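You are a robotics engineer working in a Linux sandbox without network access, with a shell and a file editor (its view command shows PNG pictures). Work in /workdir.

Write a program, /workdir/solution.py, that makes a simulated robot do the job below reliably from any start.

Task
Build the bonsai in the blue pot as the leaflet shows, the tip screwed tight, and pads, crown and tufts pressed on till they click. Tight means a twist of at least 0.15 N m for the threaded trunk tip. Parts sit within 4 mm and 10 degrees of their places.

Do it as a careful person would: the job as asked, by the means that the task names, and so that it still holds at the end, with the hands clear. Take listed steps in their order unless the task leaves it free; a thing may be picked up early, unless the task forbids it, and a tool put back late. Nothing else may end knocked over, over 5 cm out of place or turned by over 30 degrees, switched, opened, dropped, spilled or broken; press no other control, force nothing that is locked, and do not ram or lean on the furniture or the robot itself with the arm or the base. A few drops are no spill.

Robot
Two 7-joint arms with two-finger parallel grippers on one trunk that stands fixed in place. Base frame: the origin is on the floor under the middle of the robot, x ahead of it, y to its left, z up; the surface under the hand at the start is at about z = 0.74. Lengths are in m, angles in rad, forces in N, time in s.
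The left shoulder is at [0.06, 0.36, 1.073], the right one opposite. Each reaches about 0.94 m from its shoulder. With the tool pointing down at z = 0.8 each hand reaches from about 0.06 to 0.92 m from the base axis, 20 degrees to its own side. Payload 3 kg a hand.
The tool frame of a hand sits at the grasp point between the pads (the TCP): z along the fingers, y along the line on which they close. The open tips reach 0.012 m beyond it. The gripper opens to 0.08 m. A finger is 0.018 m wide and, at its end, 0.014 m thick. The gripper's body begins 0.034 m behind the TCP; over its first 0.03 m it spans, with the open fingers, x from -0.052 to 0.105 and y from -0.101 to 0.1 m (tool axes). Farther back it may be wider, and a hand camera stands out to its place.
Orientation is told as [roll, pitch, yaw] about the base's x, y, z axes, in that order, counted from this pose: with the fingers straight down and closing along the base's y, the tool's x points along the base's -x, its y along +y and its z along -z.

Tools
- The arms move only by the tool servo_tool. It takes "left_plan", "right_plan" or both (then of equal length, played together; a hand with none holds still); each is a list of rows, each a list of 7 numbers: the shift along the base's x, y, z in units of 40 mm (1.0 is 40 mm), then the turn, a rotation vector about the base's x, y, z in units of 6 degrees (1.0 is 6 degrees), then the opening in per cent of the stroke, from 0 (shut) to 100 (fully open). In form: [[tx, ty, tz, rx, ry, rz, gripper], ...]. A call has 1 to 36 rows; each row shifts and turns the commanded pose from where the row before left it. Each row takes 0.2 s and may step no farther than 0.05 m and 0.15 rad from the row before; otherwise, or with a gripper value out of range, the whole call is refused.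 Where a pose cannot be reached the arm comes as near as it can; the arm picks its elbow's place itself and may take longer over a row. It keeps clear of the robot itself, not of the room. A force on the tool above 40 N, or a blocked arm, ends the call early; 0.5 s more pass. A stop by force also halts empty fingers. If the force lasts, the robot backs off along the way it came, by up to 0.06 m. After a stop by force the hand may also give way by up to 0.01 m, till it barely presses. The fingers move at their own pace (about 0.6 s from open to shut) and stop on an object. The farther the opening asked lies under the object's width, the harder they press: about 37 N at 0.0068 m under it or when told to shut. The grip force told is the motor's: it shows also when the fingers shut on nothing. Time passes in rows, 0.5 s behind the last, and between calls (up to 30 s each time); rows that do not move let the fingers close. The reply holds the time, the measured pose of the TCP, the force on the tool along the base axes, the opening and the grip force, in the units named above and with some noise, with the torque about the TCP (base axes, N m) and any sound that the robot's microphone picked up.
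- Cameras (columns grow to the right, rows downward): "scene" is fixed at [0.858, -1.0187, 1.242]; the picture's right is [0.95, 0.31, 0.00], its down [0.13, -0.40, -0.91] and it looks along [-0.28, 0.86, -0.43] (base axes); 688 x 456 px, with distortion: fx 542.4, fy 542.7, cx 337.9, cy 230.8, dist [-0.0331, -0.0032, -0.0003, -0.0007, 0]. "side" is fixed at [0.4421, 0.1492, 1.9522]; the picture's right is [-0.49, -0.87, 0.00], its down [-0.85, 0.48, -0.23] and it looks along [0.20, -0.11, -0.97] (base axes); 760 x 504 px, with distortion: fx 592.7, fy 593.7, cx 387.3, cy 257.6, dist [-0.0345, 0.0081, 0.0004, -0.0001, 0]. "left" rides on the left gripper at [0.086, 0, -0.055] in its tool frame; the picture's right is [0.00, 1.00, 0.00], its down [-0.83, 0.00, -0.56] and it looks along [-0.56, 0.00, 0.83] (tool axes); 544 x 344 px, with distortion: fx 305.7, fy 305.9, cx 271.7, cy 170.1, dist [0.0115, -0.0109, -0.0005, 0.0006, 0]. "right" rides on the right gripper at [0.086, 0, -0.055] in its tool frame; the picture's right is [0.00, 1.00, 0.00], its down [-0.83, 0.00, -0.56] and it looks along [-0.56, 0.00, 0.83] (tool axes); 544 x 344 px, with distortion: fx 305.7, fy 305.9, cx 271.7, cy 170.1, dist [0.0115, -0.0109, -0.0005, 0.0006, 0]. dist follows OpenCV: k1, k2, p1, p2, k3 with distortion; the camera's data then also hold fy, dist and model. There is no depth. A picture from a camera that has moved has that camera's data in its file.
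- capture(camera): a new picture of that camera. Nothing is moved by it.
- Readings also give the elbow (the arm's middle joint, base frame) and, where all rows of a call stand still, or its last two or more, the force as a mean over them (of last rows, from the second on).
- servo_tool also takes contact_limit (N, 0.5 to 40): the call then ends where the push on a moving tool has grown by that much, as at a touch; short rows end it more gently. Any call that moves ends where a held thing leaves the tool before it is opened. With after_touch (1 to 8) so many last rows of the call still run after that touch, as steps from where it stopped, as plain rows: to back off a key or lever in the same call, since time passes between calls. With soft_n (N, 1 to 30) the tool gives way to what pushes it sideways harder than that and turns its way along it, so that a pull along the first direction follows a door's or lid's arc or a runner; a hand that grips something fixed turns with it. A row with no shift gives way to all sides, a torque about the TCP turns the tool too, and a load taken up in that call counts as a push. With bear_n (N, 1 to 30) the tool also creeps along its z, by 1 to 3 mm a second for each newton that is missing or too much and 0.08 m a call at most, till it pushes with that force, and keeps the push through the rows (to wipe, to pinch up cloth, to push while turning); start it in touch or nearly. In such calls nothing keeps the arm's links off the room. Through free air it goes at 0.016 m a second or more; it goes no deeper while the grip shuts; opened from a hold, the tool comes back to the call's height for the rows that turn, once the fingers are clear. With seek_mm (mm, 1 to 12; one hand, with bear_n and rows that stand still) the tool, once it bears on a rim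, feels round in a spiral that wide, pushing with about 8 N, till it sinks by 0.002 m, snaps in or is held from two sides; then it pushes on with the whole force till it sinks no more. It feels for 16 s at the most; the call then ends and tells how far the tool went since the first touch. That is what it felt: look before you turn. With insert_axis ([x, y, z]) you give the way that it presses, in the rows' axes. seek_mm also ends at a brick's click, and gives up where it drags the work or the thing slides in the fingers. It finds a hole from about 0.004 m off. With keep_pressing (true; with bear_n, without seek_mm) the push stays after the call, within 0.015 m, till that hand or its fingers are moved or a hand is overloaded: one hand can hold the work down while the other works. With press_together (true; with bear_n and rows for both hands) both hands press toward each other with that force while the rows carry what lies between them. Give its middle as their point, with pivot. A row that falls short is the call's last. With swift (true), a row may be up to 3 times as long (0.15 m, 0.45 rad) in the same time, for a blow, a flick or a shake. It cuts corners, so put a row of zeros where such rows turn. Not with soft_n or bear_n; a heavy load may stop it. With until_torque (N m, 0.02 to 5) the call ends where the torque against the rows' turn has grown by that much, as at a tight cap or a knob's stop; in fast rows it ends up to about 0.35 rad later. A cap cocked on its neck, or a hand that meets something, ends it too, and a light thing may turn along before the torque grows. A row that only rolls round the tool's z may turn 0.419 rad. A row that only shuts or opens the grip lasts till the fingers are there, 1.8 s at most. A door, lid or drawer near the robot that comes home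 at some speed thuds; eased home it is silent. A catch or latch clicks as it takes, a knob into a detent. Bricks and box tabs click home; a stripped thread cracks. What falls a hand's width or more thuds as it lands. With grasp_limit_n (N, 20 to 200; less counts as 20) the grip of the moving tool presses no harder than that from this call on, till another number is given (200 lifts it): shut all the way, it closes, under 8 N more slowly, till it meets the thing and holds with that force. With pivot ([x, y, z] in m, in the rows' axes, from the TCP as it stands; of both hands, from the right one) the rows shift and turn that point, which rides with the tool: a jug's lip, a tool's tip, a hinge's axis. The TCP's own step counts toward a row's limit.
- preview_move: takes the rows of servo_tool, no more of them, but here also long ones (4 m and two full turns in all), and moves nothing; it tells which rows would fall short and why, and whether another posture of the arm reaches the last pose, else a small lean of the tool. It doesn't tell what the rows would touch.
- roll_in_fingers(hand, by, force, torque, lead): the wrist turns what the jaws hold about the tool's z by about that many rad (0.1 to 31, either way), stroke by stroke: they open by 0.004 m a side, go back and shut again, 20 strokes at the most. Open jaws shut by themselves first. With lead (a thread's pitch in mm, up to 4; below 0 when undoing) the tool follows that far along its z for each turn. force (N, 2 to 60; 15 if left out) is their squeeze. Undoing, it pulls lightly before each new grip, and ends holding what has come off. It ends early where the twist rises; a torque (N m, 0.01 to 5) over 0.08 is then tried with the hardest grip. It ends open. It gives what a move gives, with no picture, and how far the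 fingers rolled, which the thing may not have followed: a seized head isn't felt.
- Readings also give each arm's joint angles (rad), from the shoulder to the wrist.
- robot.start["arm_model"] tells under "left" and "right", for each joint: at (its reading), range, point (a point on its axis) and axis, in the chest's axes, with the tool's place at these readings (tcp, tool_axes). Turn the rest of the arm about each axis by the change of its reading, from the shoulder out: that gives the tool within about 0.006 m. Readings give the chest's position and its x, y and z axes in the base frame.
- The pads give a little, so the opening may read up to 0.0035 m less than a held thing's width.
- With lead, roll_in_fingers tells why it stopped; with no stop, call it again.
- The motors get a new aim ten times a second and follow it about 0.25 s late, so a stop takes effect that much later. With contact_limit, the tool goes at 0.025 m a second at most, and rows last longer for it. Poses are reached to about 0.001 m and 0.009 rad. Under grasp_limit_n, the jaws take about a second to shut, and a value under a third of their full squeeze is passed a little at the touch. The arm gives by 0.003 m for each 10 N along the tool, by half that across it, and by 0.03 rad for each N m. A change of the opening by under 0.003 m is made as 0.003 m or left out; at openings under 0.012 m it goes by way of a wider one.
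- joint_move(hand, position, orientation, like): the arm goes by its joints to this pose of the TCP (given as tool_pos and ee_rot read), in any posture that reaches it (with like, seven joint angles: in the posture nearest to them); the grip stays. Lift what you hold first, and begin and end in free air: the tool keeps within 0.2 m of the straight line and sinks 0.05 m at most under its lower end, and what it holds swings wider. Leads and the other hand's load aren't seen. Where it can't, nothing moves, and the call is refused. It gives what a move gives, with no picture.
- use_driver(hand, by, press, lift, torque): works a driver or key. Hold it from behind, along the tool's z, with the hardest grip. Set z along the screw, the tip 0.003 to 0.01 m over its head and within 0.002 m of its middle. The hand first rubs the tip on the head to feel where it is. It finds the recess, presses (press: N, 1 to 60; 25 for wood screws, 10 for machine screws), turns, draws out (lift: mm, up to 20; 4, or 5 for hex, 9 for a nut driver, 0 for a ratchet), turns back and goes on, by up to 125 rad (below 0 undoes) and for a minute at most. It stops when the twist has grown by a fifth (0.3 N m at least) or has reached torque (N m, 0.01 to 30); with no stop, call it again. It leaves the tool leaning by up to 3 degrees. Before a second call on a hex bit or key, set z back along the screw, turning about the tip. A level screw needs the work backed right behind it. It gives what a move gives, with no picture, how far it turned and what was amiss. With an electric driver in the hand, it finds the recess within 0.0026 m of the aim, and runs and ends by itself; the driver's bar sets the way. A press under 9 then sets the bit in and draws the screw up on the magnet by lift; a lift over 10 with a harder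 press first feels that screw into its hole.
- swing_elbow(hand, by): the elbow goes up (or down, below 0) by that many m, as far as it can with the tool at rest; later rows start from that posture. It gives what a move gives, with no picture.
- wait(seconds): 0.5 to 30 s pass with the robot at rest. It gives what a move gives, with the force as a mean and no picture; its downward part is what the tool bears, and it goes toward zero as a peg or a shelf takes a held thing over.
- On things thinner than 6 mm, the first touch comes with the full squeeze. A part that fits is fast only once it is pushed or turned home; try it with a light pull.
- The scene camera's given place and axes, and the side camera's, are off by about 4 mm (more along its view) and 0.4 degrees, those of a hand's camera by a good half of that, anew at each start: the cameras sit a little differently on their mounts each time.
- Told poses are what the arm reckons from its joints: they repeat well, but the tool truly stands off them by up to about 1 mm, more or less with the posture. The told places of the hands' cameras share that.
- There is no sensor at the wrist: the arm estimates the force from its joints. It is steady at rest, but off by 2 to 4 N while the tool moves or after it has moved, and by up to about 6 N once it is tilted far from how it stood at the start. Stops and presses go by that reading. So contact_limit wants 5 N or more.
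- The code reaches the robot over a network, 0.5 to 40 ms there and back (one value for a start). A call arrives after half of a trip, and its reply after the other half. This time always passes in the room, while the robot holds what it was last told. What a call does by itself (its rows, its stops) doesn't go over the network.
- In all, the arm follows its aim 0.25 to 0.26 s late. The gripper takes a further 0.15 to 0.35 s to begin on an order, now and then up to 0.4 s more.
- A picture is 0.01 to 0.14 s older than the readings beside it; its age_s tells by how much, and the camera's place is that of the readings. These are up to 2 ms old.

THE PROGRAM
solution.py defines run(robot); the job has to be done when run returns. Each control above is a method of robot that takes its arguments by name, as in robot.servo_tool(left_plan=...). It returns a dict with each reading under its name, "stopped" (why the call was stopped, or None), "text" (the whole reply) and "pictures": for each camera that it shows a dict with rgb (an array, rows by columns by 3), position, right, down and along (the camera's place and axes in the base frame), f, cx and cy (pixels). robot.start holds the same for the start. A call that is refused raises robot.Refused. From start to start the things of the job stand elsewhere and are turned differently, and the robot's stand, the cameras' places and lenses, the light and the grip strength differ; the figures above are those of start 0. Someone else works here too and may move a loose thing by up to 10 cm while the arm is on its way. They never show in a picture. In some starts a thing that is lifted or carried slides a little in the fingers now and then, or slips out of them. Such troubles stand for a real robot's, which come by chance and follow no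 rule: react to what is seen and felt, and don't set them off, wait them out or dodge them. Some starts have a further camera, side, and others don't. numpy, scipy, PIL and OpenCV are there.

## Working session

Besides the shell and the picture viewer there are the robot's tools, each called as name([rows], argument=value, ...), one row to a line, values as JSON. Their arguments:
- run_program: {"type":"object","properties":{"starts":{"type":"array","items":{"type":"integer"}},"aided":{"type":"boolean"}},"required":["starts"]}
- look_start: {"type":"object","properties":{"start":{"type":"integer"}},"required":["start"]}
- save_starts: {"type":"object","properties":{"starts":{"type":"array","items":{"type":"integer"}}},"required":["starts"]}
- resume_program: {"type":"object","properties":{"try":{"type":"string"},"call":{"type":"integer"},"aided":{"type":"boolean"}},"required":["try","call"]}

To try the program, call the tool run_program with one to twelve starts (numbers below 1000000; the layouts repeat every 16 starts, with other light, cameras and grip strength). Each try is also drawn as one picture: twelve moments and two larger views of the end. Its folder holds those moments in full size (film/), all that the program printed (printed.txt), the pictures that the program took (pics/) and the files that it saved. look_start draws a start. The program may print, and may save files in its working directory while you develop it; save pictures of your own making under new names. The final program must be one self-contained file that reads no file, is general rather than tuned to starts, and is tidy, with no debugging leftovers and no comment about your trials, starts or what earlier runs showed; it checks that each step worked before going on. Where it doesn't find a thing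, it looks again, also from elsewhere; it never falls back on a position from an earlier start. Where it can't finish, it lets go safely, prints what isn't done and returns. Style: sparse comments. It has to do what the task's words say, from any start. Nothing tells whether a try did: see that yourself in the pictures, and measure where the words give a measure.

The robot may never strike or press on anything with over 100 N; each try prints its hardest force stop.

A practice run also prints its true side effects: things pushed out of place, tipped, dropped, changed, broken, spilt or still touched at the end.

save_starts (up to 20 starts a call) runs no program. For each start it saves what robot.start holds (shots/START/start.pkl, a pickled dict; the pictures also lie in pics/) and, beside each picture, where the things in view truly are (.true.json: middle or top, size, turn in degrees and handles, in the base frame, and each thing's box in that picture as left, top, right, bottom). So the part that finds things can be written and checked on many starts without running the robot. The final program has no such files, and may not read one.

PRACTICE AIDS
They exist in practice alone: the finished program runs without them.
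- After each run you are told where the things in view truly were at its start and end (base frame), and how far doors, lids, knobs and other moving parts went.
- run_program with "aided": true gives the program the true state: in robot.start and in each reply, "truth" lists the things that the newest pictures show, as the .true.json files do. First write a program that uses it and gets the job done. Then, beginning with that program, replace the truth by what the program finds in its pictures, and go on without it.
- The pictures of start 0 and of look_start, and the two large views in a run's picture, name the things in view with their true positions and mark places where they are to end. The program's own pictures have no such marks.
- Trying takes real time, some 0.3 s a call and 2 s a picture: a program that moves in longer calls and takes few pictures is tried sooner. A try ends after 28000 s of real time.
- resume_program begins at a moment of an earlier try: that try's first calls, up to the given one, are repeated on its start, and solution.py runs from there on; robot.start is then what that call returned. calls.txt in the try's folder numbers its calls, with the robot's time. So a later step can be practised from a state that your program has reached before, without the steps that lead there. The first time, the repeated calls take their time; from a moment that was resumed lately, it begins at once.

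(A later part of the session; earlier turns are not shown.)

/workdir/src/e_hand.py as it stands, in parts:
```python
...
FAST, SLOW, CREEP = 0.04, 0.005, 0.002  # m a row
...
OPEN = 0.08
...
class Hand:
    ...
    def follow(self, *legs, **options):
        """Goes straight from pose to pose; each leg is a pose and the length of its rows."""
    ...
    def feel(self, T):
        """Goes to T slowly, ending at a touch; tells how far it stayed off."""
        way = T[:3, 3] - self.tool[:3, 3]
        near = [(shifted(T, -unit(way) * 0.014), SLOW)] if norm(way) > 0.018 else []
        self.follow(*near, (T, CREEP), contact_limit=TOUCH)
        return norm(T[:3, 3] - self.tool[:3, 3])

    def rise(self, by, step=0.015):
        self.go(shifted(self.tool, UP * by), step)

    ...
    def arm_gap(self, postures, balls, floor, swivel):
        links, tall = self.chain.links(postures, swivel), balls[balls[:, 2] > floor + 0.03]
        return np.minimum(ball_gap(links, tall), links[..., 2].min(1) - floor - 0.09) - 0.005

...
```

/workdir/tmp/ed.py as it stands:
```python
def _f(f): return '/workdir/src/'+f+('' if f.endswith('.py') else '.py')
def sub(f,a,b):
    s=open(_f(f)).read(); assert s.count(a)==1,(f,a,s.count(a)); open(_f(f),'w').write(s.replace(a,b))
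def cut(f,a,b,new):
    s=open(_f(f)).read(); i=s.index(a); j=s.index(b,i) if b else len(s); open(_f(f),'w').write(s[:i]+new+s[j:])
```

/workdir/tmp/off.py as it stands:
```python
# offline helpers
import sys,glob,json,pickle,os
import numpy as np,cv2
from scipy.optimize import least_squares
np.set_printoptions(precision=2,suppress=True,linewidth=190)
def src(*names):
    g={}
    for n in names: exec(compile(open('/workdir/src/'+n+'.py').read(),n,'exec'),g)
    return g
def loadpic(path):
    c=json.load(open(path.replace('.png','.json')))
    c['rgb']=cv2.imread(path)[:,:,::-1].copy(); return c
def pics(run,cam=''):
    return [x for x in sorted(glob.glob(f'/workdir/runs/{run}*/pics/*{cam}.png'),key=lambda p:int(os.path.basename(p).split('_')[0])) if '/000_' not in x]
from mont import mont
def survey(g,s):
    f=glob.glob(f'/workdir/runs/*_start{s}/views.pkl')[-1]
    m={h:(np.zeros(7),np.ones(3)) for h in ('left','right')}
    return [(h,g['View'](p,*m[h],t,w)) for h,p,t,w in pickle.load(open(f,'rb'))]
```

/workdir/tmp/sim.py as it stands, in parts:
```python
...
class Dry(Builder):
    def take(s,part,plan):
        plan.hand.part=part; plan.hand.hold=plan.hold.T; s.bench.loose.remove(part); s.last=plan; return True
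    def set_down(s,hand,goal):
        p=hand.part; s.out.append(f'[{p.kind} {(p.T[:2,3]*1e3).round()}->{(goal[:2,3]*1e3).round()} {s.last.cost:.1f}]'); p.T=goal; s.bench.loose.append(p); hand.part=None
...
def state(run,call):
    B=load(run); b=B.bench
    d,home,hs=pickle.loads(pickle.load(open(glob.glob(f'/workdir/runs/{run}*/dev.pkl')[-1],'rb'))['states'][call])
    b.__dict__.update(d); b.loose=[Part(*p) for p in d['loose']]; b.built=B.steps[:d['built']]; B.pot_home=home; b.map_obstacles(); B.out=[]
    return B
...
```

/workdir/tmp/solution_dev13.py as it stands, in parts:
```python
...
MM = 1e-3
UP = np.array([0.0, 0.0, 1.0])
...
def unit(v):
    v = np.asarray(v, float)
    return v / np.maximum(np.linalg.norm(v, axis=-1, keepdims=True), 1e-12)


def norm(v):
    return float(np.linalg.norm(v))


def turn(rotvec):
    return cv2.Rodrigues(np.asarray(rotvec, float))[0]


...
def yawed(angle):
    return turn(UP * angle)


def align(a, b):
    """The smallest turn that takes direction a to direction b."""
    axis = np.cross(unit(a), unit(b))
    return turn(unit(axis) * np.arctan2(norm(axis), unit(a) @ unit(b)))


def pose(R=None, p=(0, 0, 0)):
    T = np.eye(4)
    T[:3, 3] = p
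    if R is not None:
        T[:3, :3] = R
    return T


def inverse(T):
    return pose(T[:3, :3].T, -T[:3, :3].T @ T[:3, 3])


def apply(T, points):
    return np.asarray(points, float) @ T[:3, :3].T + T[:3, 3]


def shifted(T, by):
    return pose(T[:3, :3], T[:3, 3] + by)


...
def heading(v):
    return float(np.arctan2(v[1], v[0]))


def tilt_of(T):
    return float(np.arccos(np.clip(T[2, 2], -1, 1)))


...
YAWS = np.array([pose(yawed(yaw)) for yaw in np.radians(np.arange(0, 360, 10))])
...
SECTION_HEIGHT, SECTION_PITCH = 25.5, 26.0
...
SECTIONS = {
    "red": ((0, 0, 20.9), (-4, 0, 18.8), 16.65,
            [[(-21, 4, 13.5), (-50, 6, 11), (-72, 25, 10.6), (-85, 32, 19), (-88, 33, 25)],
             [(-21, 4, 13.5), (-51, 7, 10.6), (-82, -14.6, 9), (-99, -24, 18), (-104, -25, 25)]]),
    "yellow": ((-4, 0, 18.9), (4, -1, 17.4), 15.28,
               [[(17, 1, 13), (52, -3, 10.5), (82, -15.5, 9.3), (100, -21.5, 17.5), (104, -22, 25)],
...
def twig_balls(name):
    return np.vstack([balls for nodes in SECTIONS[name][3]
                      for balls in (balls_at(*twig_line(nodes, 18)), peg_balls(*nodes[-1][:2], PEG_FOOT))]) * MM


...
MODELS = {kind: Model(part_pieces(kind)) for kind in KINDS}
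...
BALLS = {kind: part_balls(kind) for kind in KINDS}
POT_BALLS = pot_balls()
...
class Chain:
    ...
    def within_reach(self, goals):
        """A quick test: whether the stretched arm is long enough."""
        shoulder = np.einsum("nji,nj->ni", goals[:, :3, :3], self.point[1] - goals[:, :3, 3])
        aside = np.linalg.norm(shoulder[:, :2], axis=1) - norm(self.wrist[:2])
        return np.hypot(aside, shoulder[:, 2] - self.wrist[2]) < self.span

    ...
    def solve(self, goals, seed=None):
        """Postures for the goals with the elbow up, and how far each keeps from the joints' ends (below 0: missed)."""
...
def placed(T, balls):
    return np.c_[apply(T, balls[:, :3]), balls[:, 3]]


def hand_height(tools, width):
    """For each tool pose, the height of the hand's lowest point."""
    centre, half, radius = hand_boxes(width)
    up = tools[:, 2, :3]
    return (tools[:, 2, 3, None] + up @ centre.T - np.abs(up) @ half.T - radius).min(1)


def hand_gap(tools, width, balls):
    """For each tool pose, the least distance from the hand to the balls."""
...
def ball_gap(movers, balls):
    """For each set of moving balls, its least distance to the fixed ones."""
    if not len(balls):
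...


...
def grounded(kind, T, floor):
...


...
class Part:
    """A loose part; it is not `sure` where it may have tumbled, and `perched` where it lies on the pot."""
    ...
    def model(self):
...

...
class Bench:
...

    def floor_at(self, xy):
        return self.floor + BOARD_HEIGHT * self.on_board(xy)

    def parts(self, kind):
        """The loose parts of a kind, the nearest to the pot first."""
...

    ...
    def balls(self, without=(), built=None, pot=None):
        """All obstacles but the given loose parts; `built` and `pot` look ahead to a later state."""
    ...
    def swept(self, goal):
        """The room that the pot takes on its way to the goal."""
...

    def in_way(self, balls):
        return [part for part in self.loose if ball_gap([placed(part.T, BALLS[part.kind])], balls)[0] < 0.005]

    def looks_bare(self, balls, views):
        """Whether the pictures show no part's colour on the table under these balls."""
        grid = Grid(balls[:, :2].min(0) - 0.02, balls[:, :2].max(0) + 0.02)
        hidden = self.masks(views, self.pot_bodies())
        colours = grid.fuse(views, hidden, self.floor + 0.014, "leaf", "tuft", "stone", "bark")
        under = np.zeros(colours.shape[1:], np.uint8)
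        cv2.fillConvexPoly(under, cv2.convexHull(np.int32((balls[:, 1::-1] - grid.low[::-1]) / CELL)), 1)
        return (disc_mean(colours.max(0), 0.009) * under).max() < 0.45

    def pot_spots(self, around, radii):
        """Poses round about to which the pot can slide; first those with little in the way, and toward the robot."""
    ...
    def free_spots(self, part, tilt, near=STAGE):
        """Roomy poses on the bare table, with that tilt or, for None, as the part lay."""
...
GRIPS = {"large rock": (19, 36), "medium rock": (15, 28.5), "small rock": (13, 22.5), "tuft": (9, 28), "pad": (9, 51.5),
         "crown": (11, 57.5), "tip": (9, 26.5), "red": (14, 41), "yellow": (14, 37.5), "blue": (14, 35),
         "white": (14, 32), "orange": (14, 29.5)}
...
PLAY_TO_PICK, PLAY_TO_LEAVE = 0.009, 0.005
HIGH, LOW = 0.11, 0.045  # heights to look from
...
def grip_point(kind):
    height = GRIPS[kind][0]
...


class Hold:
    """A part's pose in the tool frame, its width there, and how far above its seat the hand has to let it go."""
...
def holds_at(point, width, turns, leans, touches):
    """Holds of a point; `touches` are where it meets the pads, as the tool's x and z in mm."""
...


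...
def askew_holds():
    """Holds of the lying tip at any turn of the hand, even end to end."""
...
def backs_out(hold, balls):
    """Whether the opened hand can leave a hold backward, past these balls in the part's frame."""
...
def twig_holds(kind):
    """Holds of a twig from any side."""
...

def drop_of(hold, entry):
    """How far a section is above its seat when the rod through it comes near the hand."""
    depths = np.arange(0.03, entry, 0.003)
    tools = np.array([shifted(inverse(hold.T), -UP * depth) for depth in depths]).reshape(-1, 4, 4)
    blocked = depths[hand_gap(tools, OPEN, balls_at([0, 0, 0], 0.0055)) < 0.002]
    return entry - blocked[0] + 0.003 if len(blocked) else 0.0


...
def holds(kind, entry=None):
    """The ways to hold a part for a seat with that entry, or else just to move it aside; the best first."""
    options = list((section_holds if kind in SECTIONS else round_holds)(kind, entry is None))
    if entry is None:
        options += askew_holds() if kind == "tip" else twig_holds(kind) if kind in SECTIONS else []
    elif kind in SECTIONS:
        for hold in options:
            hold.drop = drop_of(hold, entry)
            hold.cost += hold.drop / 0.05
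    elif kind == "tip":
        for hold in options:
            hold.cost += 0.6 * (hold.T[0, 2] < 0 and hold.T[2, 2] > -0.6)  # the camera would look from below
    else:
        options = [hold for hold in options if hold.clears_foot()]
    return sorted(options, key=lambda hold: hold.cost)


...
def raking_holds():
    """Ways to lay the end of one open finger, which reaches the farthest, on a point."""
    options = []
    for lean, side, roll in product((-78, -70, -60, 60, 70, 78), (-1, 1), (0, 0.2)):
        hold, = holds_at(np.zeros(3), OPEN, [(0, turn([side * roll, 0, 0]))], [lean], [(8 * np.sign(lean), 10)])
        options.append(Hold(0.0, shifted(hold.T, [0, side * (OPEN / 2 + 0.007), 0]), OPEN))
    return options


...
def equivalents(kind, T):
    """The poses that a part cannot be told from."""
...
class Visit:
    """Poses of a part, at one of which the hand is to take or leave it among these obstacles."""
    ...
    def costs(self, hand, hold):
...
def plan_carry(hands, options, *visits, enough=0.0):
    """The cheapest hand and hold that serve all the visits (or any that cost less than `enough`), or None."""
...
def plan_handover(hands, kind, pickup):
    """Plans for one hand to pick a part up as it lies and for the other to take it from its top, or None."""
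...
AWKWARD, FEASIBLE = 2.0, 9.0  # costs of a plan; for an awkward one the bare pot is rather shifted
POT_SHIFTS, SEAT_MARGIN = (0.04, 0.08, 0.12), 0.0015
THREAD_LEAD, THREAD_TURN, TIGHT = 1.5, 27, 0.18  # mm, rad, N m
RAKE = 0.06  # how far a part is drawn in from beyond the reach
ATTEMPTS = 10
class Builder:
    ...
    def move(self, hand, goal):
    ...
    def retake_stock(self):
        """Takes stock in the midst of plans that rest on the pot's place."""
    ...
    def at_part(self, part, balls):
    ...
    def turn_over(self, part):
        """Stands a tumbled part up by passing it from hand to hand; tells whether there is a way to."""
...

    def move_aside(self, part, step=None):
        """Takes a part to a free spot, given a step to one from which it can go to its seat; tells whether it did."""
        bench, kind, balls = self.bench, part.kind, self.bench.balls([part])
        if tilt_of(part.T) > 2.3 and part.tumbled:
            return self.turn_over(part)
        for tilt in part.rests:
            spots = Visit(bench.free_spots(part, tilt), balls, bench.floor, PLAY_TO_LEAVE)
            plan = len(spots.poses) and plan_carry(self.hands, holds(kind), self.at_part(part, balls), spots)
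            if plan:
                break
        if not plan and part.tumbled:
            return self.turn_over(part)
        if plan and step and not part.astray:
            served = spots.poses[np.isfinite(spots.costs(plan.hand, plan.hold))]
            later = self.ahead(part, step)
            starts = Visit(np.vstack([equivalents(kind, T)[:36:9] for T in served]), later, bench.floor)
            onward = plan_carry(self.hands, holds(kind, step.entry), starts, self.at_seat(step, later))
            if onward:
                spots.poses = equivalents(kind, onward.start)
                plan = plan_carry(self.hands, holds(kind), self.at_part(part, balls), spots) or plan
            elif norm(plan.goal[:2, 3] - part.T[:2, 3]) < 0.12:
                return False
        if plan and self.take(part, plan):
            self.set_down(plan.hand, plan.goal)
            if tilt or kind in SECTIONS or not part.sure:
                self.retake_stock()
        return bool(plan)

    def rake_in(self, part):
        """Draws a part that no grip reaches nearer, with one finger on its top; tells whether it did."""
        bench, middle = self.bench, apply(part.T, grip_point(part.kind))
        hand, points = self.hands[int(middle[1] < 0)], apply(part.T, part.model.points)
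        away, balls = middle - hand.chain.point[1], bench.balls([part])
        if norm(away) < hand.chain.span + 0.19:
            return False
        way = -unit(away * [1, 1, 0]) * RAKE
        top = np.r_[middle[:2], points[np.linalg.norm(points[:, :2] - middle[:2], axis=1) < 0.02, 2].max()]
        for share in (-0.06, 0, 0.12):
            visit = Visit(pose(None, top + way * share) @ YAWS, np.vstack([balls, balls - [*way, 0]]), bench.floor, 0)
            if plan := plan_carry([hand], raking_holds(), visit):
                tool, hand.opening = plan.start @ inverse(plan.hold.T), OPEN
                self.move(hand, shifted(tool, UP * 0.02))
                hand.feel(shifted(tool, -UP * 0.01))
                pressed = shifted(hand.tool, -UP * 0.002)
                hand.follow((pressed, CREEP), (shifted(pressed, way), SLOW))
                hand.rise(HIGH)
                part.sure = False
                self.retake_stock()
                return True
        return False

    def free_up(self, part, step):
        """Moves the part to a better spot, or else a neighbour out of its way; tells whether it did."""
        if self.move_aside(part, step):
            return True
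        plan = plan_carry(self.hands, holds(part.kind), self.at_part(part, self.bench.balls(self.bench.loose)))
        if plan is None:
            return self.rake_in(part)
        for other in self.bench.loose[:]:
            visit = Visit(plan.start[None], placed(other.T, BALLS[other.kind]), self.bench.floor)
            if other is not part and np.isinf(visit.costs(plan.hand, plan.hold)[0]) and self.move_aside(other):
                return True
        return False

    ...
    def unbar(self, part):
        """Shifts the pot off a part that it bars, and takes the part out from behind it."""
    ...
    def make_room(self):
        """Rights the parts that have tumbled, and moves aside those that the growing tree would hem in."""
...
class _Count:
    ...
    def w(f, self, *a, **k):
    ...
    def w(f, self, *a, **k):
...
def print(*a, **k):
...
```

```bash
cd /workdir; cut -c1-260 runs/067_start175/log.txt | grep -v "held \[\|pot \[[0-9]*,\|built \[\|elbow\|lowered\|loose\|part \[" | cut -c1-220 | head -75;  grep "loose" runs/067_start175/log.txt | grep -o "('white[^)]*)" | tr '\n' ' '
```

```text
[81|8|c51] pot [644.8  20.9 740.5] z[0.0, 0.0, 1.0] h-90.0 mounts [array([ 1.1, -1.6,  7.6,  4.1,  2. ,  0.2, -4.9]), array([ 0.1,  0.7,  2.9, -5.7,  8.1,  0.1,  0.6])]
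[81|18|c51] >> shift_pot [0. 0. 0.]mm [0. 0. 0.]deg
[81|18|c51] >> make_room 
[81|25|c51] >> move_aside ('white', array([898.2,  90.4]))
[81|26|c51] plan white left cost 3.20 lean -41 w 13 at [-1.1 55.3 22.6] drop 0 from [864.9 137.1 770.6] z[0.63, 0.26, -0.73] h21.2 to [488.5  92.6 772.3] z[-0.0, -0.66, -0.75] h-90.0
[123|27|c64]   took white w 0.0105 grip 38.6
[123|28|c65]     left stopped: stopped in row 13 (left hand): the held thing left the tool; the commanded pose is now the measured one | heard thud F [-0.8, -0.7, 0.3] w 0.0 z 0.9491 []
[128|28|c65]     travel left [339.9  40.  131.4]mm [-14.9  25.  133.9]deg ik [0.4, 0.36, 0.06, 2.37, 1.51, 0.61, 0.65] real [0.34, 0.74, -0.03, 1.43, -0.56, 0.58, -1.48]
!!! large rock: the white section slipped out
[214|39|c117] pot [644.6  20.7 740.5] z[0.0, 0.0, 1.0] h-90.0 mounts [array([ 1.1, -1.6,  7.6,  4.1,  2. ,  0.2, -4.9]), array([ 0.1,  0.7,  2.9, -5.7,  8.1,  0.1,  0.6])]
[214|181|c117] >> shift_pot [0. 0. 0.]mm [0. 0. 0.]deg
[214|181|c117] >> make_room 
[214|181|c117] >> move_aside ('white', array([738.5,   1. ]))
[214|191|c117] >> move_aside ('white', array([738.5,   1. ]))
[214|196|c117] >> move_aside ('pad', array([777.6,  72.9]))
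[214|201|c117] plan pad left cost 2.31 lean 15 w 52 at [0.  0.  7.5] drop 0 from [778.8  74.4 756.6] z[-0.16, -0.2, -0.97] h52.2 to [ 493.8 -316.   756.8] z[0.17, -0.2, -0.97] h130.0
[262|202|c129]   took pad w 0.0484 grip 39.5
[278|206|c134] == 0 large rock
[278|213|c134] plan large rock left cost 0.59 lean -8 w 36 at [0.  0.  7.5] drop 0 from [464.7 -48.1 766.8] z[-0.1, 0.1, -0.99] h134.1 to [611.4 -44.6 804.4] z[-0.11, -0.09, -0.99] h-140.0
[301|213|c145]   took large rock w 0.0339 grip 39.3
[305|213|c147]    pot [47] [ 0.4 -0.4  0.2]mm [0.1 0.  0. ]deg share 0.92 n607 last 0.92 n607
[315|213|c156] >> confirm 
[315|213|c157]    pot [49] [-0.2  0.1  0.2]mm [0. 0. 0.]deg share 0.94 n594 last 0.94 n594
[315|213|c157] == 1 medium rock
[315|224|c157] plan medium rock right cost 0.78 lean -0 w 28 at [0.  0.  7.5] drop 0 from [ 477.2 -107.9  762.9] z[-0.0, 0.0, -1.0] h149.4 to [673.1 -53.5 800.5] z[0.0, 0.0, -1.0] h-90.0
[347|224|c171]   took medium rock w 0.0261 grip 38.8
[354|224|c174]    pot [52] [-0.5  0.1  0.5]mm [ 0.   0.  -0.1]deg share 0.96 n563 last 0.96 n563
[364|224|c182] >> confirm 
[364|224|c183]    pot [54] [ 0.3 -0.2  0.5]mm [ 0. -0. -0.]deg share 0.85 n519 last 0.85 n519
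[364|224|c183] == 2 small rock
[364|236|c183] plan small rock left cost 1.35 lean -0 w 22 at [0.  0.  7.5] drop 0 from [545.2 114.7 761. ] z[0.0, 0.0, -1.0] h-179.6 to [608.8  92.3 798.5] z[0.0, 0.0, -1.0] h130.0
[393|236|c194]   took small rock w 0.0199 grip 38.8
[397|236|c197]    pot [57] [ 0.8  1.  -0.2]mm [ 0. -0.  0.]deg share 0.93 n558 last 0.93 n558
[407|236|c206] >> confirm 
[407|236|c207]    pot [59] [ 0.1 -0.4 -0. ]mm [ 0.  -0.  -0.1]deg share 0.94 n555 last 0.94 n555
[407|236|c207] == 3 tuft
[407|239|c207] plan tuft left cost 0.94 lean -0 w 28 at [0.  0.  7.5] drop 0 from [522.5  40.  757. ] z[0.0, 0.0, -1.0] h-10.0 to [605.6  -3.2 803.3] z[-0.0, 0.0, -1.0] h60.0
[426|240|c217]   took tuft w 0.0257 grip 39.2
[430|240|c219]    pot [62] [ 1.2 -0.6 -0. ]mm [ 0.  -0.1  0.2]deg share 0.79 n700 last 0.79 n700
[437|240|c226]     left stopped: stopped in row 3 (left hand): it sank and bears again, or is held from two sides; the commanded pose is now the measured one | heard snap F [0.8, 0.5, 2.8] w 0.0257 z 0.8032 [(' first tou
[439|240|c226]   pressed 19 seek 6 off [-0.1  1.2 -0.6]mm [-0.2 -0.  -0.1]deg F [0.8, 0.5, 2.8] w 0.0257
[442|240|c228] == 4 tuft
[442|243|c228] plan tuft right cost 0.91 lean -0 w 28 at [0.  0.  7.5] drop 0 from [ 550.  -207.5  757. ] z[0.0, 0.0, -1.0] h-130.0 to [606.6  56.3 803.3] z[0.0, 0.0, -1.0] h-50.0
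[465|244|c239]   took tuft w 0.0254 grip 39.2
[473|244|c245]    pot [66] [-1.9  0.4  0.2]mm [0.  0.1 0. ]deg share 0.90 n623 last 0.90 n623
[479|244|c251]     right stopped: stopped in row 3 (right hand): it sank and bears again, or is held from two sides; the commanded pose is now the measured one | heard None F [-1.4, 1.2, 2.6] w 0.0254 z 0.8043 [(' first 
[485|244|c251]   pressed 19 seek 6 off [-1.1 -2.   0.8]mm [0.3 0.1 0.3]deg F [-1.4, 1.2, 2.6] w 0.0254
[485|244|c252]     right stopped: None | heard snap F [-9.4, -5.2, 23.1] w 0.0254 z 0.8029 []
[487|244|c252]   pressed 24 seek 0 off [-1.1 -2.3 -0.6]mm [ 0.2 -0.1  0.3]deg F [-9.4, -5.2, 23.1] w 0.0254
[491|244|c254] == 5 red section
[491|245|c254] plan red left cost 2.08 lean -41 w 41 at [0. 0. 8.] drop 36 from [439.  272.7 769.8] z[-0.53, -0.41, -0.74] h-142.3 to [659.7  36.2 818.1] z[0.12, -0.65, -0.75] h-79.8
[511|245|c266]   took red w 0.0382 grip 39.1
[515|245|c268]    pot [70] [-1.  -1.2 -0. ]mm [0.  0.  0.7]deg share 0.99 n235 last 0.99 n235
[530|245|c276] >> confirm 
[530|246|c277]    pot [72] [0.4 0.4 0.2]mm [-0.   0.  -0.2]deg share 0.82 n684 last 0.82 n684
[530|246|c277] >> straighten -0.6
[530|246|c277] == 6 yellow section
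[530|246|c277] plan yellow left cost 1.48 lean -41 w 38 at [ 0.  0. 11.] drop 7 from [623.1 428.4 775.2] z[-0.27, -0.49, -0.83] h-114.3 to [660.4  35.2 846.3] z[-0.11, -0.65, -0.75] h-99.3
[544|246|c286]   took yellow w 0.0335 grip 38.7
[548|247|c288]    pot [75] [-0.3 -0.5  0.1]mm [-0.   0.   0.1]deg share 0.99 n176 last 0.99 n176
[563|247|c296] >> confirm 
[563|247|c297]    pot [77] [0.1 0.3 0. ]mm [0.  0.  0.1]deg share 0.82 n871 last 0.82 n871
[563|247|c297] >> straighten 0.0
[563|247|c297] == 7 blue section
[563|247|c297] plan blue left cost 1.26 lean -0 w 35 at [0. 0. 5.] drop 44 from [421.8 153.8 763.6] z[-0.14, 0.22, -0.97] h37.6 to [660.8  25.5 869. ] z[0.0, 0.0, -1.0] h30.9
[581|247|c307]   took blue w 0.0324 grip 38.9
[585|248|c309]    pot [80] [ 2.8 -1.4 -0.2]mm [-0. -0.  0.]deg share 0.84 n422 last 0.84 n422
[591|248|c316]     left stopped: stopped in row 3 (left hand): it sank and bears again, or is held from two sides; the commanded pose is now the measured one | heard None F [-0.1, -0.7, 0.4] w 0.032 z 0.9041 [(' first to
[596|248|c316]   pressed 9 seek 3 off [-1.2  0.2 34.9]mm [-0.1 -0.   0.3]deg F [-0.1, -0.7, 0.4] w 0.032
[600|248|c318] >> confirm 
[600|248|c319]    pot [82] [-0.3  0.2  0.2]mm [-0.1 -0.1  0.1]deg share 0.74 n1030 last 0.74 n1030
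[600|248|c319] >> straighten 1.7
[604|248|c322]    pot [83] [-0.8 -0.9  0.2]mm [-0.1  0.  -0. ]deg share 0.85 n969 last 0.85 n969
[614|248|c329] >> confirm 
[614|248|c330]    pot [84] [ 0.6 -0.6 -0. ]mm [-0.1  0.   0. ]deg share 0.84 n959 last 0.84 n959
('white', 898, 90, 2) ('white', 739, 1, 99) ('white', 738, 1, 102) ('white', 738, 2, 102) ('white', 738, 1, 98) ('white', 738, 1, 101) ('white', 738, 1, 102) ('white', 738, 1, 102) ('white', 738, 2, 102) ('white', 738, 1, 100) ('white', 738, 2, 102) ('white', 738, 1, 101) ('white', 738, 1, 102) 
```

```bash
cd /workdir/tmp; cat > w3.py <<'E'
from sim import *
np.set_printoptions(precision=3,suppress=True,linewidth=200)
def why(B,part,options,balls):
    b=B.bench; poses=equivalents(part.kind,part.T)
    for hand in B.hands:
        rows=[]
        for hold in options:
            tools=poses@inverse(hold.T); w=hold.width+PLAY_TO_PICK
            ok=(hand_height(tools,w)>b.floor+.0012)&hand.chain.within_reach(tools)
            if not ok.any(): continue
            tools=tools[ok]
            q,sl=hand.chain.solve(tools); q2,sl2=hand.chain.solve(pose(None,UP*HIGH)@tools)
            ok=sl>0.0
            if not ok.any(): continue
            tools,q,sl,sl2=tools[ok],q[ok],sl[ok],sl2[ok]
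            g={k:hand_gap(tools,w,v) for k,v in balls.items()}
            ag=hand.arm_gap(q,np.vstack(list(balls.values())),b.floor,.15)
            for i in range(len(tools)):
                rows.append((min(min(x[i] for x in g.values()),ag[i],(min(sl[i],sl2[i])-.1)/20+.0028),hold.cost,tools[i,:3,2].round(2),np.degrees(heading(tools[i,:3,0])).round(),{k:round(x[i]*1e3,1) for k,x in g.items()},round(ag[i]*1e3,1),sl[i].round(2),sl2[i].round(2),hold.width))
        rows.sort(key=lambda r:-r[0]); print(hand.name,len(rows))
        for r in rows[:5]: print('  ',*r)
if __name__=='__main__':
    B=state('067_start183',486); b=B.bench; p=b.parts('tuft')[0]
    print(b.leaflet,p.T[:3,3])
    why(B,p,holds('tuft')[::3],dict(fix=b.fixtures,pot=placed(b.pot,POT_BALLS)))
    B=state('067_start175',117); b=B.bench; p=b.parts('white')[0]
    print(b.leaflet,b.board,p.T)
    why(B,p,holds('white'),dict(fix=b.fixtures,pot=placed(b.pot,POT_BALLS)))
    print([ (T[:2,3].round(3).tolist(),round(np.degrees(heading(T[:3,0])))) for T in b.pot_spots(b.pot,POT_SHIFTS)])
E
time python3 w3.py
```

```text
[[0.743 0.573 0.74 ]
 [0.903 0.576 1.017]
 [0.749 0.143 0.74 ]
 [0.909 0.146 1.017]] [0.818 0.115 0.741]
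left 145
   -0.010079873176195983 1.2694444444444444 [ 0.59  0.34 -0.73] 30.0 {'fix': np.float64(-10.1), 'pot': np.float64(8.5)} 9.3 0.61 0.85 0.028
   -0.01296474691434669 0.5055555555555555 [ 0.05  0.13 -0.99] 70.0 {'fix': np.float64(-13.0), 'pot': np.float64(59.8)} -11.2 0.12 0.3 0.028
   -0.013118294771064958 1.2694444444444444 [ 0.68 -0.   -0.73] -0.0 {'fix': np.float64(-13.1), 'pot': np.float64(47.7)} 19.1 0.61 0.67 0.028
   -0.013246207929959397 0.9888888888888889 [ 0.46  0.17 -0.87] -160.0 {'fix': np.float64(-13.2), 'pot': np.float64(23.8)} -5.3 0.64 0.87 0.028
   -0.013344339710468632 0.5055555555555555 [ 0.07  0.12 -0.99] 60.0 {'fix': np.float64(-13.3), 'pot': np.float64(60.0)} -11.0 0.24 0.37 0.028
right 0
[[0.812 0.194 0.74 ]
 [0.973 0.186 1.017]
 [0.832 0.624 0.74 ]
 [0.993 0.616 1.017]] [[0.394 0.444]
 [0.401 0.173]
 [0.66  0.18 ]
 [0.652 0.451]] [[ 0.695  0.14   0.706  0.739]
 [-0.629 -0.356  0.69   0.001]
 [ 0.348 -0.924 -0.159  0.758]
 [ 0.     0.     0.     1.   ]]
left 0
right 0
[([0.61, 0.001], -110), ([0.605, 0.021], -110), ([0.625, 0.055], -110), ([0.645, 0.061], -90), ([0.61, 0.041], -110), ([0.605, 0.021], -90), ([0.625, -0.014], -90), ([0.625, 0.055], -90), ([0.605, 0.021], -70), ([0.625, -0.014], -110), ([0.61, 0.041], -90), ([0.645, -0.019], -90), ([0.565, 0.021], -90), ([0.61, 0.041], -70), ([0.645, -0.019], -70), ([0.645, -0.019], -110), ([0.565, 0.021], -70), ([0.605, -0.049], -110), ([0.645, -0.059], -90), ([0.625, -0.014], -70), ([0.625, 0.055], -70), ([0.61, 0.001], -90), ([0.645, -0.059], -70), ([0.645, -0.059], -110), ([0.605, -0.049], -90), ([0.61, 0.001], -70), ([0.645, 0.061], -70), ([0.565, 0.021], -110), ([0.605, -0.049], -70), ([0.575, -0.019], -90), ([0.575, 0.061], -90), ([0.525, 0.021], -90), ([0.575, -0.019], -70), ([0.585, -0.083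], -110), ([0.645, -0.099], -90), ([0.645, -0.099], -70), ([0.645, -0.099], -110), ([0.585, -0.083], -90), ([0.575, -0.019], -110), ([0.525, 0.021], -70), ([0.525, 0.021], -110), ([0.585, -0.083], -70), ([0.541, -0.039], -90), ([0.541, -0.039], -70), ([0.541, -0.039], -110)]
real	0m3.607s
user	0m3.480s
sys	0m0.216s
```

```bash
cd /workdir/tmp; python3 - <<'E'
from ed import *
sub('h_plan','''def drop_of(hold, entry):''','''def flank_holds(kind):
    """Holds of a lying trunk from any side, across it or by its ends."""
    middle, touches, twigs = grip_point(kind), [(0, 2.5), (0, 7)], twig_balls(kind)
    across = holds_at(middle, GRIPS[kind][1] * MM, [(1.5, T[:3, :3]) for T in YAWS],
                      [s * lean for s in (-1, 1) for lean in (55, 70, 90, 110)], touches)
    ends = holds_at(np.r_[middle[:2], SECTION_HEIGHT * MM / 2], SECTION_HEIGHT * MM,
                    [(2.5, turn([s * np.pi / 2, 0, 0]) @ T[:3, :3]) for s in (-1, 1) for T in YAWS], [0], touches)
    return [hold for hold in chain(across, ends) if backs_out(hold, twigs)]


def drop_of(hold, entry):''')
sub('h_plan','''    if entry is None:
        options += askew_holds() if kind == "tip" else twig_holds(kind) if kind in SECTIONS else []
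''','''    if entry is None and kind in SECTIONS:
        options += [*twig_holds(kind), *flank_holds(kind)]
    elif entry is None:
        options += askew_holds() if kind == "tip" else []
''')
sub('h_plan','''    """Ways to lay the end of one open finger, which reaches the farthest, on a point."""
    options = []
    for lean, side, roll in product((-78, -70, -60, 60, 70, 78), (-1, 1), (0, 0.2)):
''','''    """Ways to lay the end of one open finger on a point."""
    options = []
    for lean, side, roll in product((-78, -70, -60, -45, -25, 25, 45, 60, 70, 78), (-1, 1), (0, 0.2, 0.4)):
''')
sub('h_plan','''        options.append(Hold(0.0, shifted(hold.T, [0, side * (OPEN / 2 + 0.007), 0]), OPEN))
    return options''','''        options.append(Hold(roll, shifted(hold.T, [0, side * (OPEN / 2 + 0.007), 0]), OPEN))
    return sorted(options, key=lambda hold: hold.cost)''')
cut('i_job','''    def move_aside(self, part, step=None):''','''        if plan and step and not part.astray:''','''    def plan_aside(self, part, pickup):
        """A plan to stand the part on a free spot, or None, and the visit to such spots."""
        for tilt in part.rests:
            spots = Visit(self.bench.free_spots(part, tilt), pickup.balls, pickup.floor, PLAY_TO_LEAVE)
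            if plan := len(spots.poses) and plan_carry(self.hands, holds(part.kind), pickup, spots):
                break
        return plan or None, spots

    def turn_round(self, part):
        """Lays a tumbled section where it can be stood up from; tells whether there is a way to."""
        bench, kind, pickup = self.bench, part.kind, self.at_part(part, self.bench.balls([part]))
        spots = Visit(bench.free_spots(part, None), pickup.balls, bench.floor)
        plan = kind in SECTIONS and len(spots.poses) and plan_carry(self.hands, holds(kind), pickup, spots)
        if not plan:
            return False
        spots.poses = spots.poses[np.isfinite(spots.costs(plan.hand, plan.hold))]
        onward = self.plan_aside(part, spots)[0] or (plan_handover(self.hands, kind, spots) or [None])[0]
        if onward and self.take(part, plan):
            self.set_down(plan.hand, onward.start)
            self.retake_stock()
        return bool(onward)

    def move_aside(self, part, step=None):
        """Takes a part to a free spot, given a step to one from which it can go to its seat; tells whether it did."""
        bench, kind, balls = self.bench, part.kind, self.bench.balls([part])
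        upside_down = part.tumbled and tilt_of(part.T) > 2.3
        plan, spots = (None, None) if upside_down else self.plan_aside(part, self.at_part(part, balls))
        if not plan and part.tumbled:
            return self.turn_over(part) or self.turn_round(part)
''')
sub('i_job','''            if tilt or kind in SECTIONS or not part.sure:''','''            if kind in SECTIONS or not part.sure or tilt_of(plan.goal) > 0.1:''')
cut('i_job','''    def rake_in(self, part):''','''    def free_up(self, part, step):''','''    def raking_ways(self, part):
        """Clear ways for a part to a place where a grip reaches it, or else, from far out, toward the shoulder."""
        bench, fixed = self.bench, self.bench.balls(self.bench.loose)
        shoulder, balls = self.hands[int(part.T[1, 3] < 0)].chain.point[1], bench.balls([part])
        inward, body = unit((shoulder - part.T[:3, 3]) * [1, 1, 0]) * RAKE, placed(part.T, BALLS[part.kind])
        least = min(ball_gap([body], balls)[0] - 0.002, 0.003)
        for way in (yawed(angle) @ inward for angle in np.radians([0, 30, -30, 60, -60, 90, -90, 135, -135, 180])):
            end = Part(part.kind, shifted(part.T, way))
            clear = ball_gap([body + [*way * t, 0] for t in (0.25, 0.5, 0.75, 1)], balls).min() > least
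            if clear and bench.on_table(end.T[:2, 3]) and plan_carry(
                    self.hands, holds(part.kind), self.at_part(end, fixed), enough=FEASIBLE):
                yield way
        if norm(shoulder - part.T[:3, 3]) > self.hands[0].chain.span + 0.19:
            yield inward

    def rake(self, part):
        """Draws a part that no grip reaches into the open, with one finger on its top; tells whether it did."""
        bench, middle, balls = self.bench, apply(part.T, grip_point(part.kind)), self.bench.balls([part])
        points = apply(part.T, part.model.points)
        top = np.r_[middle[:2], points[np.linalg.norm(points[:, :2] - middle[:2], axis=1) < 0.02, 2].max()]
        for way in self.raking_ways(part):
            for share in (-0.06, 0, 0.12):
                visit = Visit(pose(None, top + way * share) @ YAWS, np.vstack([balls, balls - [*way, 0]]), bench.floor, 0)
                if plan := plan_carry(self.hands, raking_holds(), visit):
                    hand, tool = plan.hand, plan.start @ inverse(plan.hold.T)
                    hand.opening = OPEN
                    self.move(hand, shifted(tool, UP * 0.02))
                    hand.feel(shifted(tool, -UP * 0.01))
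                    pressed = shifted(hand.tool, -UP * 0.002)
                    hand.follow((pressed, CREEP), (shifted(pressed, way), SLOW))
                    hand.rise(HIGH)
                    part.sure = False
                    self.retake_stock()
                    return True
        return False

''')
sub('i_job','return self.rake_in(part)','return not part.perched and self.rake(part)')
sub('i_job','# how far a part is drawn in from beyond the reach','# how far a part is drawn with one finger')
sub('g_bench','''    def floor_at(self, xy):''','''    def on_table(self, xy):
        return np.all((self.table[0] + 0.03 < xy) & (xy < self.table[1] - 0.03))

    def floor_at(self, xy):''')
E
cat > w4.py <<'E'
from sim import *
np.set_printoptions(precision=3,suppress=True,linewidth=200)
class Stop(Exception): pass
def mv(s,hand,goal): s.out.append(f'MOVE {hand.name} {goal[:3,3]} z{goal[:3,2].round(2)} y{goal[:3,1].round(2)}'); raise Stop
Dry.move=mv
t=time.time()
B=state('067_start183',486); b=B.bench; p=b.parts('tuft')[0]; print(b.table)
print([w.round(3).tolist() for w in B.raking_ways(p)],time.time()-t)
try: print(B.free_up(p,B.steps[4]))
except Stop: pass
print(B.out,time.time()-t)
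B=state('067_start175',117); b=B.bench; p=b.parts('white')[0]
print(len(holds('white')),time.time()-t)
try: B.unbar(p); print(B.out,time.time()-t); B.make_room()
except Stop: pass
print(B.out,time.time()-t)
E
time python3 w4.py
```

```text
(array([ 0.325, -0.62 ]), array([1.025, 0.66 ]))
[[-0.059, -0.013, 0.0], [-0.045, -0.04, 0.0], [-0.018, -0.057, 0.0]] 2.505309820175171
['MOVE right [0.782 0.126 0.812] z[ 0.11  0.88 -0.46] y[ 0.87 -0.32 -0.39]'] 9.810996532440186
1236 10.848435163497925
['[tuft [523.  40.]->[435.  72.] 0.3]', '[small rock [545. 115.]->[420.  -3.] 0.1]', '[POT BLOCKED]'] 39.98000764846802
['[tuft [523.  40.]->[435.  72.] 0.3]', '[small rock [545. 115.]->[420.  -3.] 0.1]', '[POT BLOCKED]', '[pad [778.  73.]->[ 495. -318.] 2.3]'] 69.84882092475891
real	1m10.475s
user	1m10.332s
sys	0m0.208s
```

```bash
cd /workdir/tmp; python3 - <<'E'
from ed import *
cut('g_bench','''    def in_way(self, balls):''','''    def looks_bare(''','''    def in_way(self, swept):
        """The parts that the pot would come too near to; one that it only draws away from may stay."""
        def gap(part, balls):
            return ball_gap([placed(part.T, BALLS[part.kind])], balls)[0]

        near = [part for part in self.loose if gap(part, swept) < 0.005]
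        return [part for part in near if part.perched or gap(part, swept) < gap(part, self.swept(self.pot)) - 0.0005]

''')
E
cat > w4.py <<'E'
from sim import *
np.set_printoptions(precision=3,suppress=True,linewidth=200)
class Stop(Exception): pass
def mv(s,hand,goal): s.out.append(f'MOVE {hand.name} {goal[:3,3]} z{goal[:3,2].round(2)} y{goal[:3,1].round(2)}'); raise Stop
Dry.move=mv
t=time.time()
B=state('067_start175',117); b=B.bench; p=b.parts('white')[0]
try: B.unbar(p); print(B.out,time.time()-t,p.T); B.make_room()
except Stop: pass
print(B.out,time.time()-t)
E
cat > w5.py <<'E'
# coverage of lying sections on the open table
from sim import *
np.set_printoptions(precision=2,suppress=True,linewidth=200)
def attitudes(name):
    middle = UP * SECTION_HEIGHT * MM / 2
    weight = 0.8 * middle + 0.2 * twig_balls(name)[:, :3].mean(0)
    faces = ConvexHull(MODELS[name].points).equations
    feet = weight - faces[:, :3] * (faces @ np.r_[weight, 1])[:, None]
    steady = (feet @ faces[:, :3].T + faces[:, 3]).max(1) < 1e-5
    out=[]
    for d in faces[steady,:3]:
        if all(d@e<0.9 for e in out) and -d[2]<np.cos(.7): out.append(d)
    return out
class Stop(Exception): pass
def ho(s,giver,plan): s.out.append('HANDOVER'); giver.part.T=pose(None,[.5,0,.74]); s.bench.loose.append(giver.part); raise Stop
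Dry.hand_over=ho
rng=np.random.default_rng(1)
for name in sys.argv[1:]:
  for d in attitudes(name):
    for yaw in (0.3,2.4,4.5):
        t=time.time(); B=state('067_start175',117); b=B.bench; b.loose=[p for p in b.loose if p.kind=='pad' and p.T[1,3]<-.2]
        T=grounded(name,pose(yawed(yaw)@align(d+1e-3,-UP),[.74,.27,0]),b.floor); p=Part(name,T); b.loose.append(p)
        try:
            for _ in range(3):
                if not p.tumbled or tilt_of(p.T)<.6 or not B.free_up(p,None): break
        except Stop: pass
        print(name,d,round(np.degrees(tilt_of(T))),round(np.degrees(heading(T[:3,2]))),B.out,'END',round(np.degrees(tilt_of(p.T))),f'{time.time()-t:.0f}s',flush=True)
E
(timeout 200 python3 w4.py; timeout 200 python3 w5.py orange) > w4.txt 2>&1 & timeout 300 python3 w5.py white; wait; cat w4.txt
```

```text
white [-0.3   0.95  0.1 ] 96 125 ['HANDOVER'] END 0 7s
white [-0.3   0.95  0.1 ] 96 -115 ['HANDOVER'] END 0 6s
['[tuft [523.  40.]->[435.  72.] 0.3]', '[small rock [545. 115.]->[420.  -3.] 0.1]', '[POT [-80.   0.] 0]'] 20.402227878570557 [[ 0.695  0.14   0.706  0.739]
 [-0.629 -0.356  0.69   0.001]
 [ 0.348 -0.924 -0.159  0.758]
 [ 0.     0.     0.     1.   ]]
['[tuft [523.  40.]->[435.  72.] 0.3]', '[small rock [545. 115.]->[420.  -3.] 0.1]', '[POT [-80.   0.] 0]'] 43.4585325717926
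orange [0.28 0.96 0.04] 92 91 ['HANDOVER'] END 0 7s
orange [0.28 0.96 0.04] 92 -149 ['HANDOVER'] END 0 6s
orange [0.28 0.96 0.04] 92 -29 ['HANDOVER'] END 0 5s
orange [ 0.41  0.62 -0.67] 48 73 ['[orange [740. 270.]->[ 465. -108.] 1.4]'] END 0 1s
orange [ 0.41  0.62 -0.67] 48 -166 ['[orange [740. 270.]->[ 465. -108.] 1.4]'] END 0 1s
orange [ 0.41  0.62 -0.67] 48 -46 ['[orange [740. 270.]->[ 465. -108.] 3.3]'] END 14 2s
orange [-0.17  0.03  0.98] 170 -174 ['HANDOVER'] END 0 1s
orange [-0.17  0.03  0.98] 170 -54 ['HANDOVER'] END 0 1s
orange [-0.17  0.03  0.98] 170 66 ['HANDOVER'] END 0 1s
orange [-0.02 -1.    0.07] 94 -74 ['HANDOVER'] END 0 6s
orange [-0.02 -1.    0.07] 94 46 ['HANDOVER'] END 0 6s
orange [-0.02 -1.    0.07] 94 167 ['HANDOVER'] END 0 6s
orange [-0.12 -0.62  0.78] 141 -84 ['HANDOVER'] END 0 1s
orange [-0.12 -0.62  0.78] 141 36 ['HANDOVER'] END 0 1s
orange [-0.12 -0.62  0.78] 141 157 ['HANDOVER'] END 0 1s
orange [ 0.2  -0.69 -0.69] 46 -56 ['[orange [740. 270.]->[ 465. -108.] 1.9]'] END 0 0s
Traceback (most recent call last):
  File "/workdir/tmp/w5.py", line 25, in <module>
    if not p.tumbled or tilt_of(p.T)<.6 or not B.free_up(p,None): break
                                               ~~~~~~~~~^^^^^^^^
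  File "i_job", line 424, in free_up
  File "i_job", line 408, in rake
  File "i_job", line 34, in move
  File "i_job", line 31, in park
  File "e_hand", line 200, in travel
  File "e_hand", line 216, in run_through
  File "e_hand", line 85, in go_through
  File "e_hand", line 79, in follow
  File "e_hand", line 65, in play
AttributeError: type object 'R' has no attribute 'servo_tool'
Traceback (most recent call last):
  File "/workdir/tmp/w5.py", line 25, in <module>
    if not p.tumbled or tilt_of(p.T)<.6 or not B.free_up(p,None): break
                                               ~~~~~~~~~^^^^^^^^
  File "i_job", line 424, in free_up
  File "i_job", line 408, in rake
  File "i_job", line 34, in move
  File "i_job", line 31, in park
  File "e_hand", line 200, in travel
  File "e_hand", line 216, in run_through
  File "e_hand", line 85, in go_through
  File "e_hand", line 79, in follow
  File "e_hand", line 65, in play
AttributeError: type object 'R' has no attribute 'servo_tool'
```

```bash
cd /workdir/tmp; cat > w4.py <<'E'
from sim import *
from w3 import why
np.set_printoptions(precision=3,suppress=True,linewidth=200)
t=time.time()
B=state('067_start175',117); b=B.bench; p=b.parts('white')[0]
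b.loose=[q for q in b.loose if q.kind not in('tuft','small rock')]
b.pot=shifted(b.pot,[-.08,0,0])
pick=B.at_part(p,b.balls([p]))
pl=plan_carry(B.hands,holds('white'),pick); print('pick',pl and (pl.hand.name,pl.cost,pl.hold.width,(pl.start@inverse(pl.hold.T))))
pl=plan_carry(B.hands,holds('white'),B.at_part(p,b.balls(b.loose))); print('pick bare',pl and (pl.hand.name,pl.cost,pl.hold.width,(pl.start@inverse(pl.hold.T))))
print([(q.kind,q.T[:2,3]) for q in b.loose if norm(q.T[:2,3]-p.T[:2,3])<.15])
b.loose=[q for q in b.loose if q is p or norm(q.T[:2,3]-p.T[:2,3])>.15]
pick=B.at_part(p,b.balls([p]))
print('aside',B.plan_aside(p,pick)[0],time.time()-t)
print('ho',plan_handover(B.hands,'white',pick),time.time()-t)
spots = Visit(b.free_spots(p, None), pick.balls, b.floor)
plan=plan_carry(B.hands, holds('white'), pick, spots); print('plan',plan,len(spots.poses),time.time()-t)
spots.poses = spots.poses[np.isfinite(spots.costs(plan.hand, plan.hold))]; print(len(spots.poses))
print('aside',B.plan_aside(p,spots)[0],time.time()-t)
print('ho',plan_handover(B.hands,'white',spots),time.time()-t)
spots = Visit(b.free_spots(p, None), pick.balls, b.floor)
print('aside',B.plan_aside(p,spots)[0],time.time()-t)
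print('ho',plan_handover(B.hands,'white',spots),time.time()-t)
print(apply(p.T,MODELS['white'].points)[:,2].min()-b.floor, p.T[2,:3])
E
timeout 250 python3 w4.py
```

```text
pick ('left', np.float64(3.163052209795675), 0.025500000000000002, array([[-0.701,  0.706, -0.106,  0.748],
       [ 0.713,  0.69 , -0.12 ,  0.011],
       [-0.011, -0.159, -0.987,  0.762],
       [ 0.   ,  0.   ,  0.   ,  1.   ]]))
pick bare ('left', np.float64(3.163052209795675), 0.025500000000000002, array([[-0.701,  0.706, -0.106,  0.748],
       [ 0.713,  0.69 , -0.12 ,  0.011],
       [-0.011, -0.159, -0.987,  0.762],
       [ 0.   ,  0.   ,  0.   ,  1.   ]]))
[('crown', array([ 0.813, -0.09 ])), ('pad', array([0.778, 0.073])), ('white', array([0.739, 0.001]))]
aside None 6.094849109649658
ho None 7.108501672744751
plan None 48 8.048204183578491Traceback (most recent call last):
  File "/workdir/tmp/w4.py", line 18, in <module>
    spots.poses = spots.poses[np.isfinite(spots.costs(plan.hand, plan.hold))]; print(len(spots.poses))
                                                      ^^^^^^^^^
AttributeError: 'NoneType' object has no attribute 'hand'
```

```bash
cd /workdir/tmp; cat > w4.py <<'E'
from sim import *
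np.set_printoptions(precision=3,suppress=True,linewidth=200)
t=time.time()
B=state('067_start175',117); b=B.bench; p=b.parts('white')[0]
b.loose=[q for q in b.loose if q.kind not in('tuft','small rock')]
b.pot=shifted(b.pot,[-.08,0,0])
print(apply(p.T,MODELS['white'].points)[:,2].min()-b.floor, p.T[2,:3])
pick=B.at_part(p,b.balls([p]))
pl=plan_carry(B.hands,holds('white'),pick)
spots = Visit(b.free_spots(p, None), pick.balls, b.floor)
print(spots.poses[:4,:3,3], spots.poses[0])
tools=spots.poses@inverse(pl.hold.T); print(hand_height(tools,.035)[:4]-b.floor, hand_height((p.T@inverse(pl.hold.T))[None],.0345)-b.floor)
print(spots.costs(B.hands[0],pl.hold))
E
timeout 250 python3 w4.py
```

```text
-0.004755602831329031 [ 0.348 -0.924 -0.159]
[[ 0.915 -0.258  0.763]
 [ 0.93  -0.003  0.763]
 [ 0.48  -0.258  0.763]
 [ 0.915 -0.423  0.763]] [[ 0.695  0.14   0.706  0.915]
 [-0.629 -0.356  0.69  -0.258]
 [ 0.348 -0.924 -0.159  0.763]
 [ 0.     0.     0.     1.   ]]
[0.009 0.009 0.009 0.009] [0.004]
[  inf   inf 0.565   inf   inf   inf 0.523   inf   inf 0.539   inf   inf   inf 0.776   inf   inf   inf   inf   inf   inf 0.865   inf   inf   inf   inf   inf 0.495   inf   inf 0.468   inf   inf   inf
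 0.563   inf   inf   inf   inf   inf   inf   inf   inf   inf   inf   inf 0.694   inf   inf]
```

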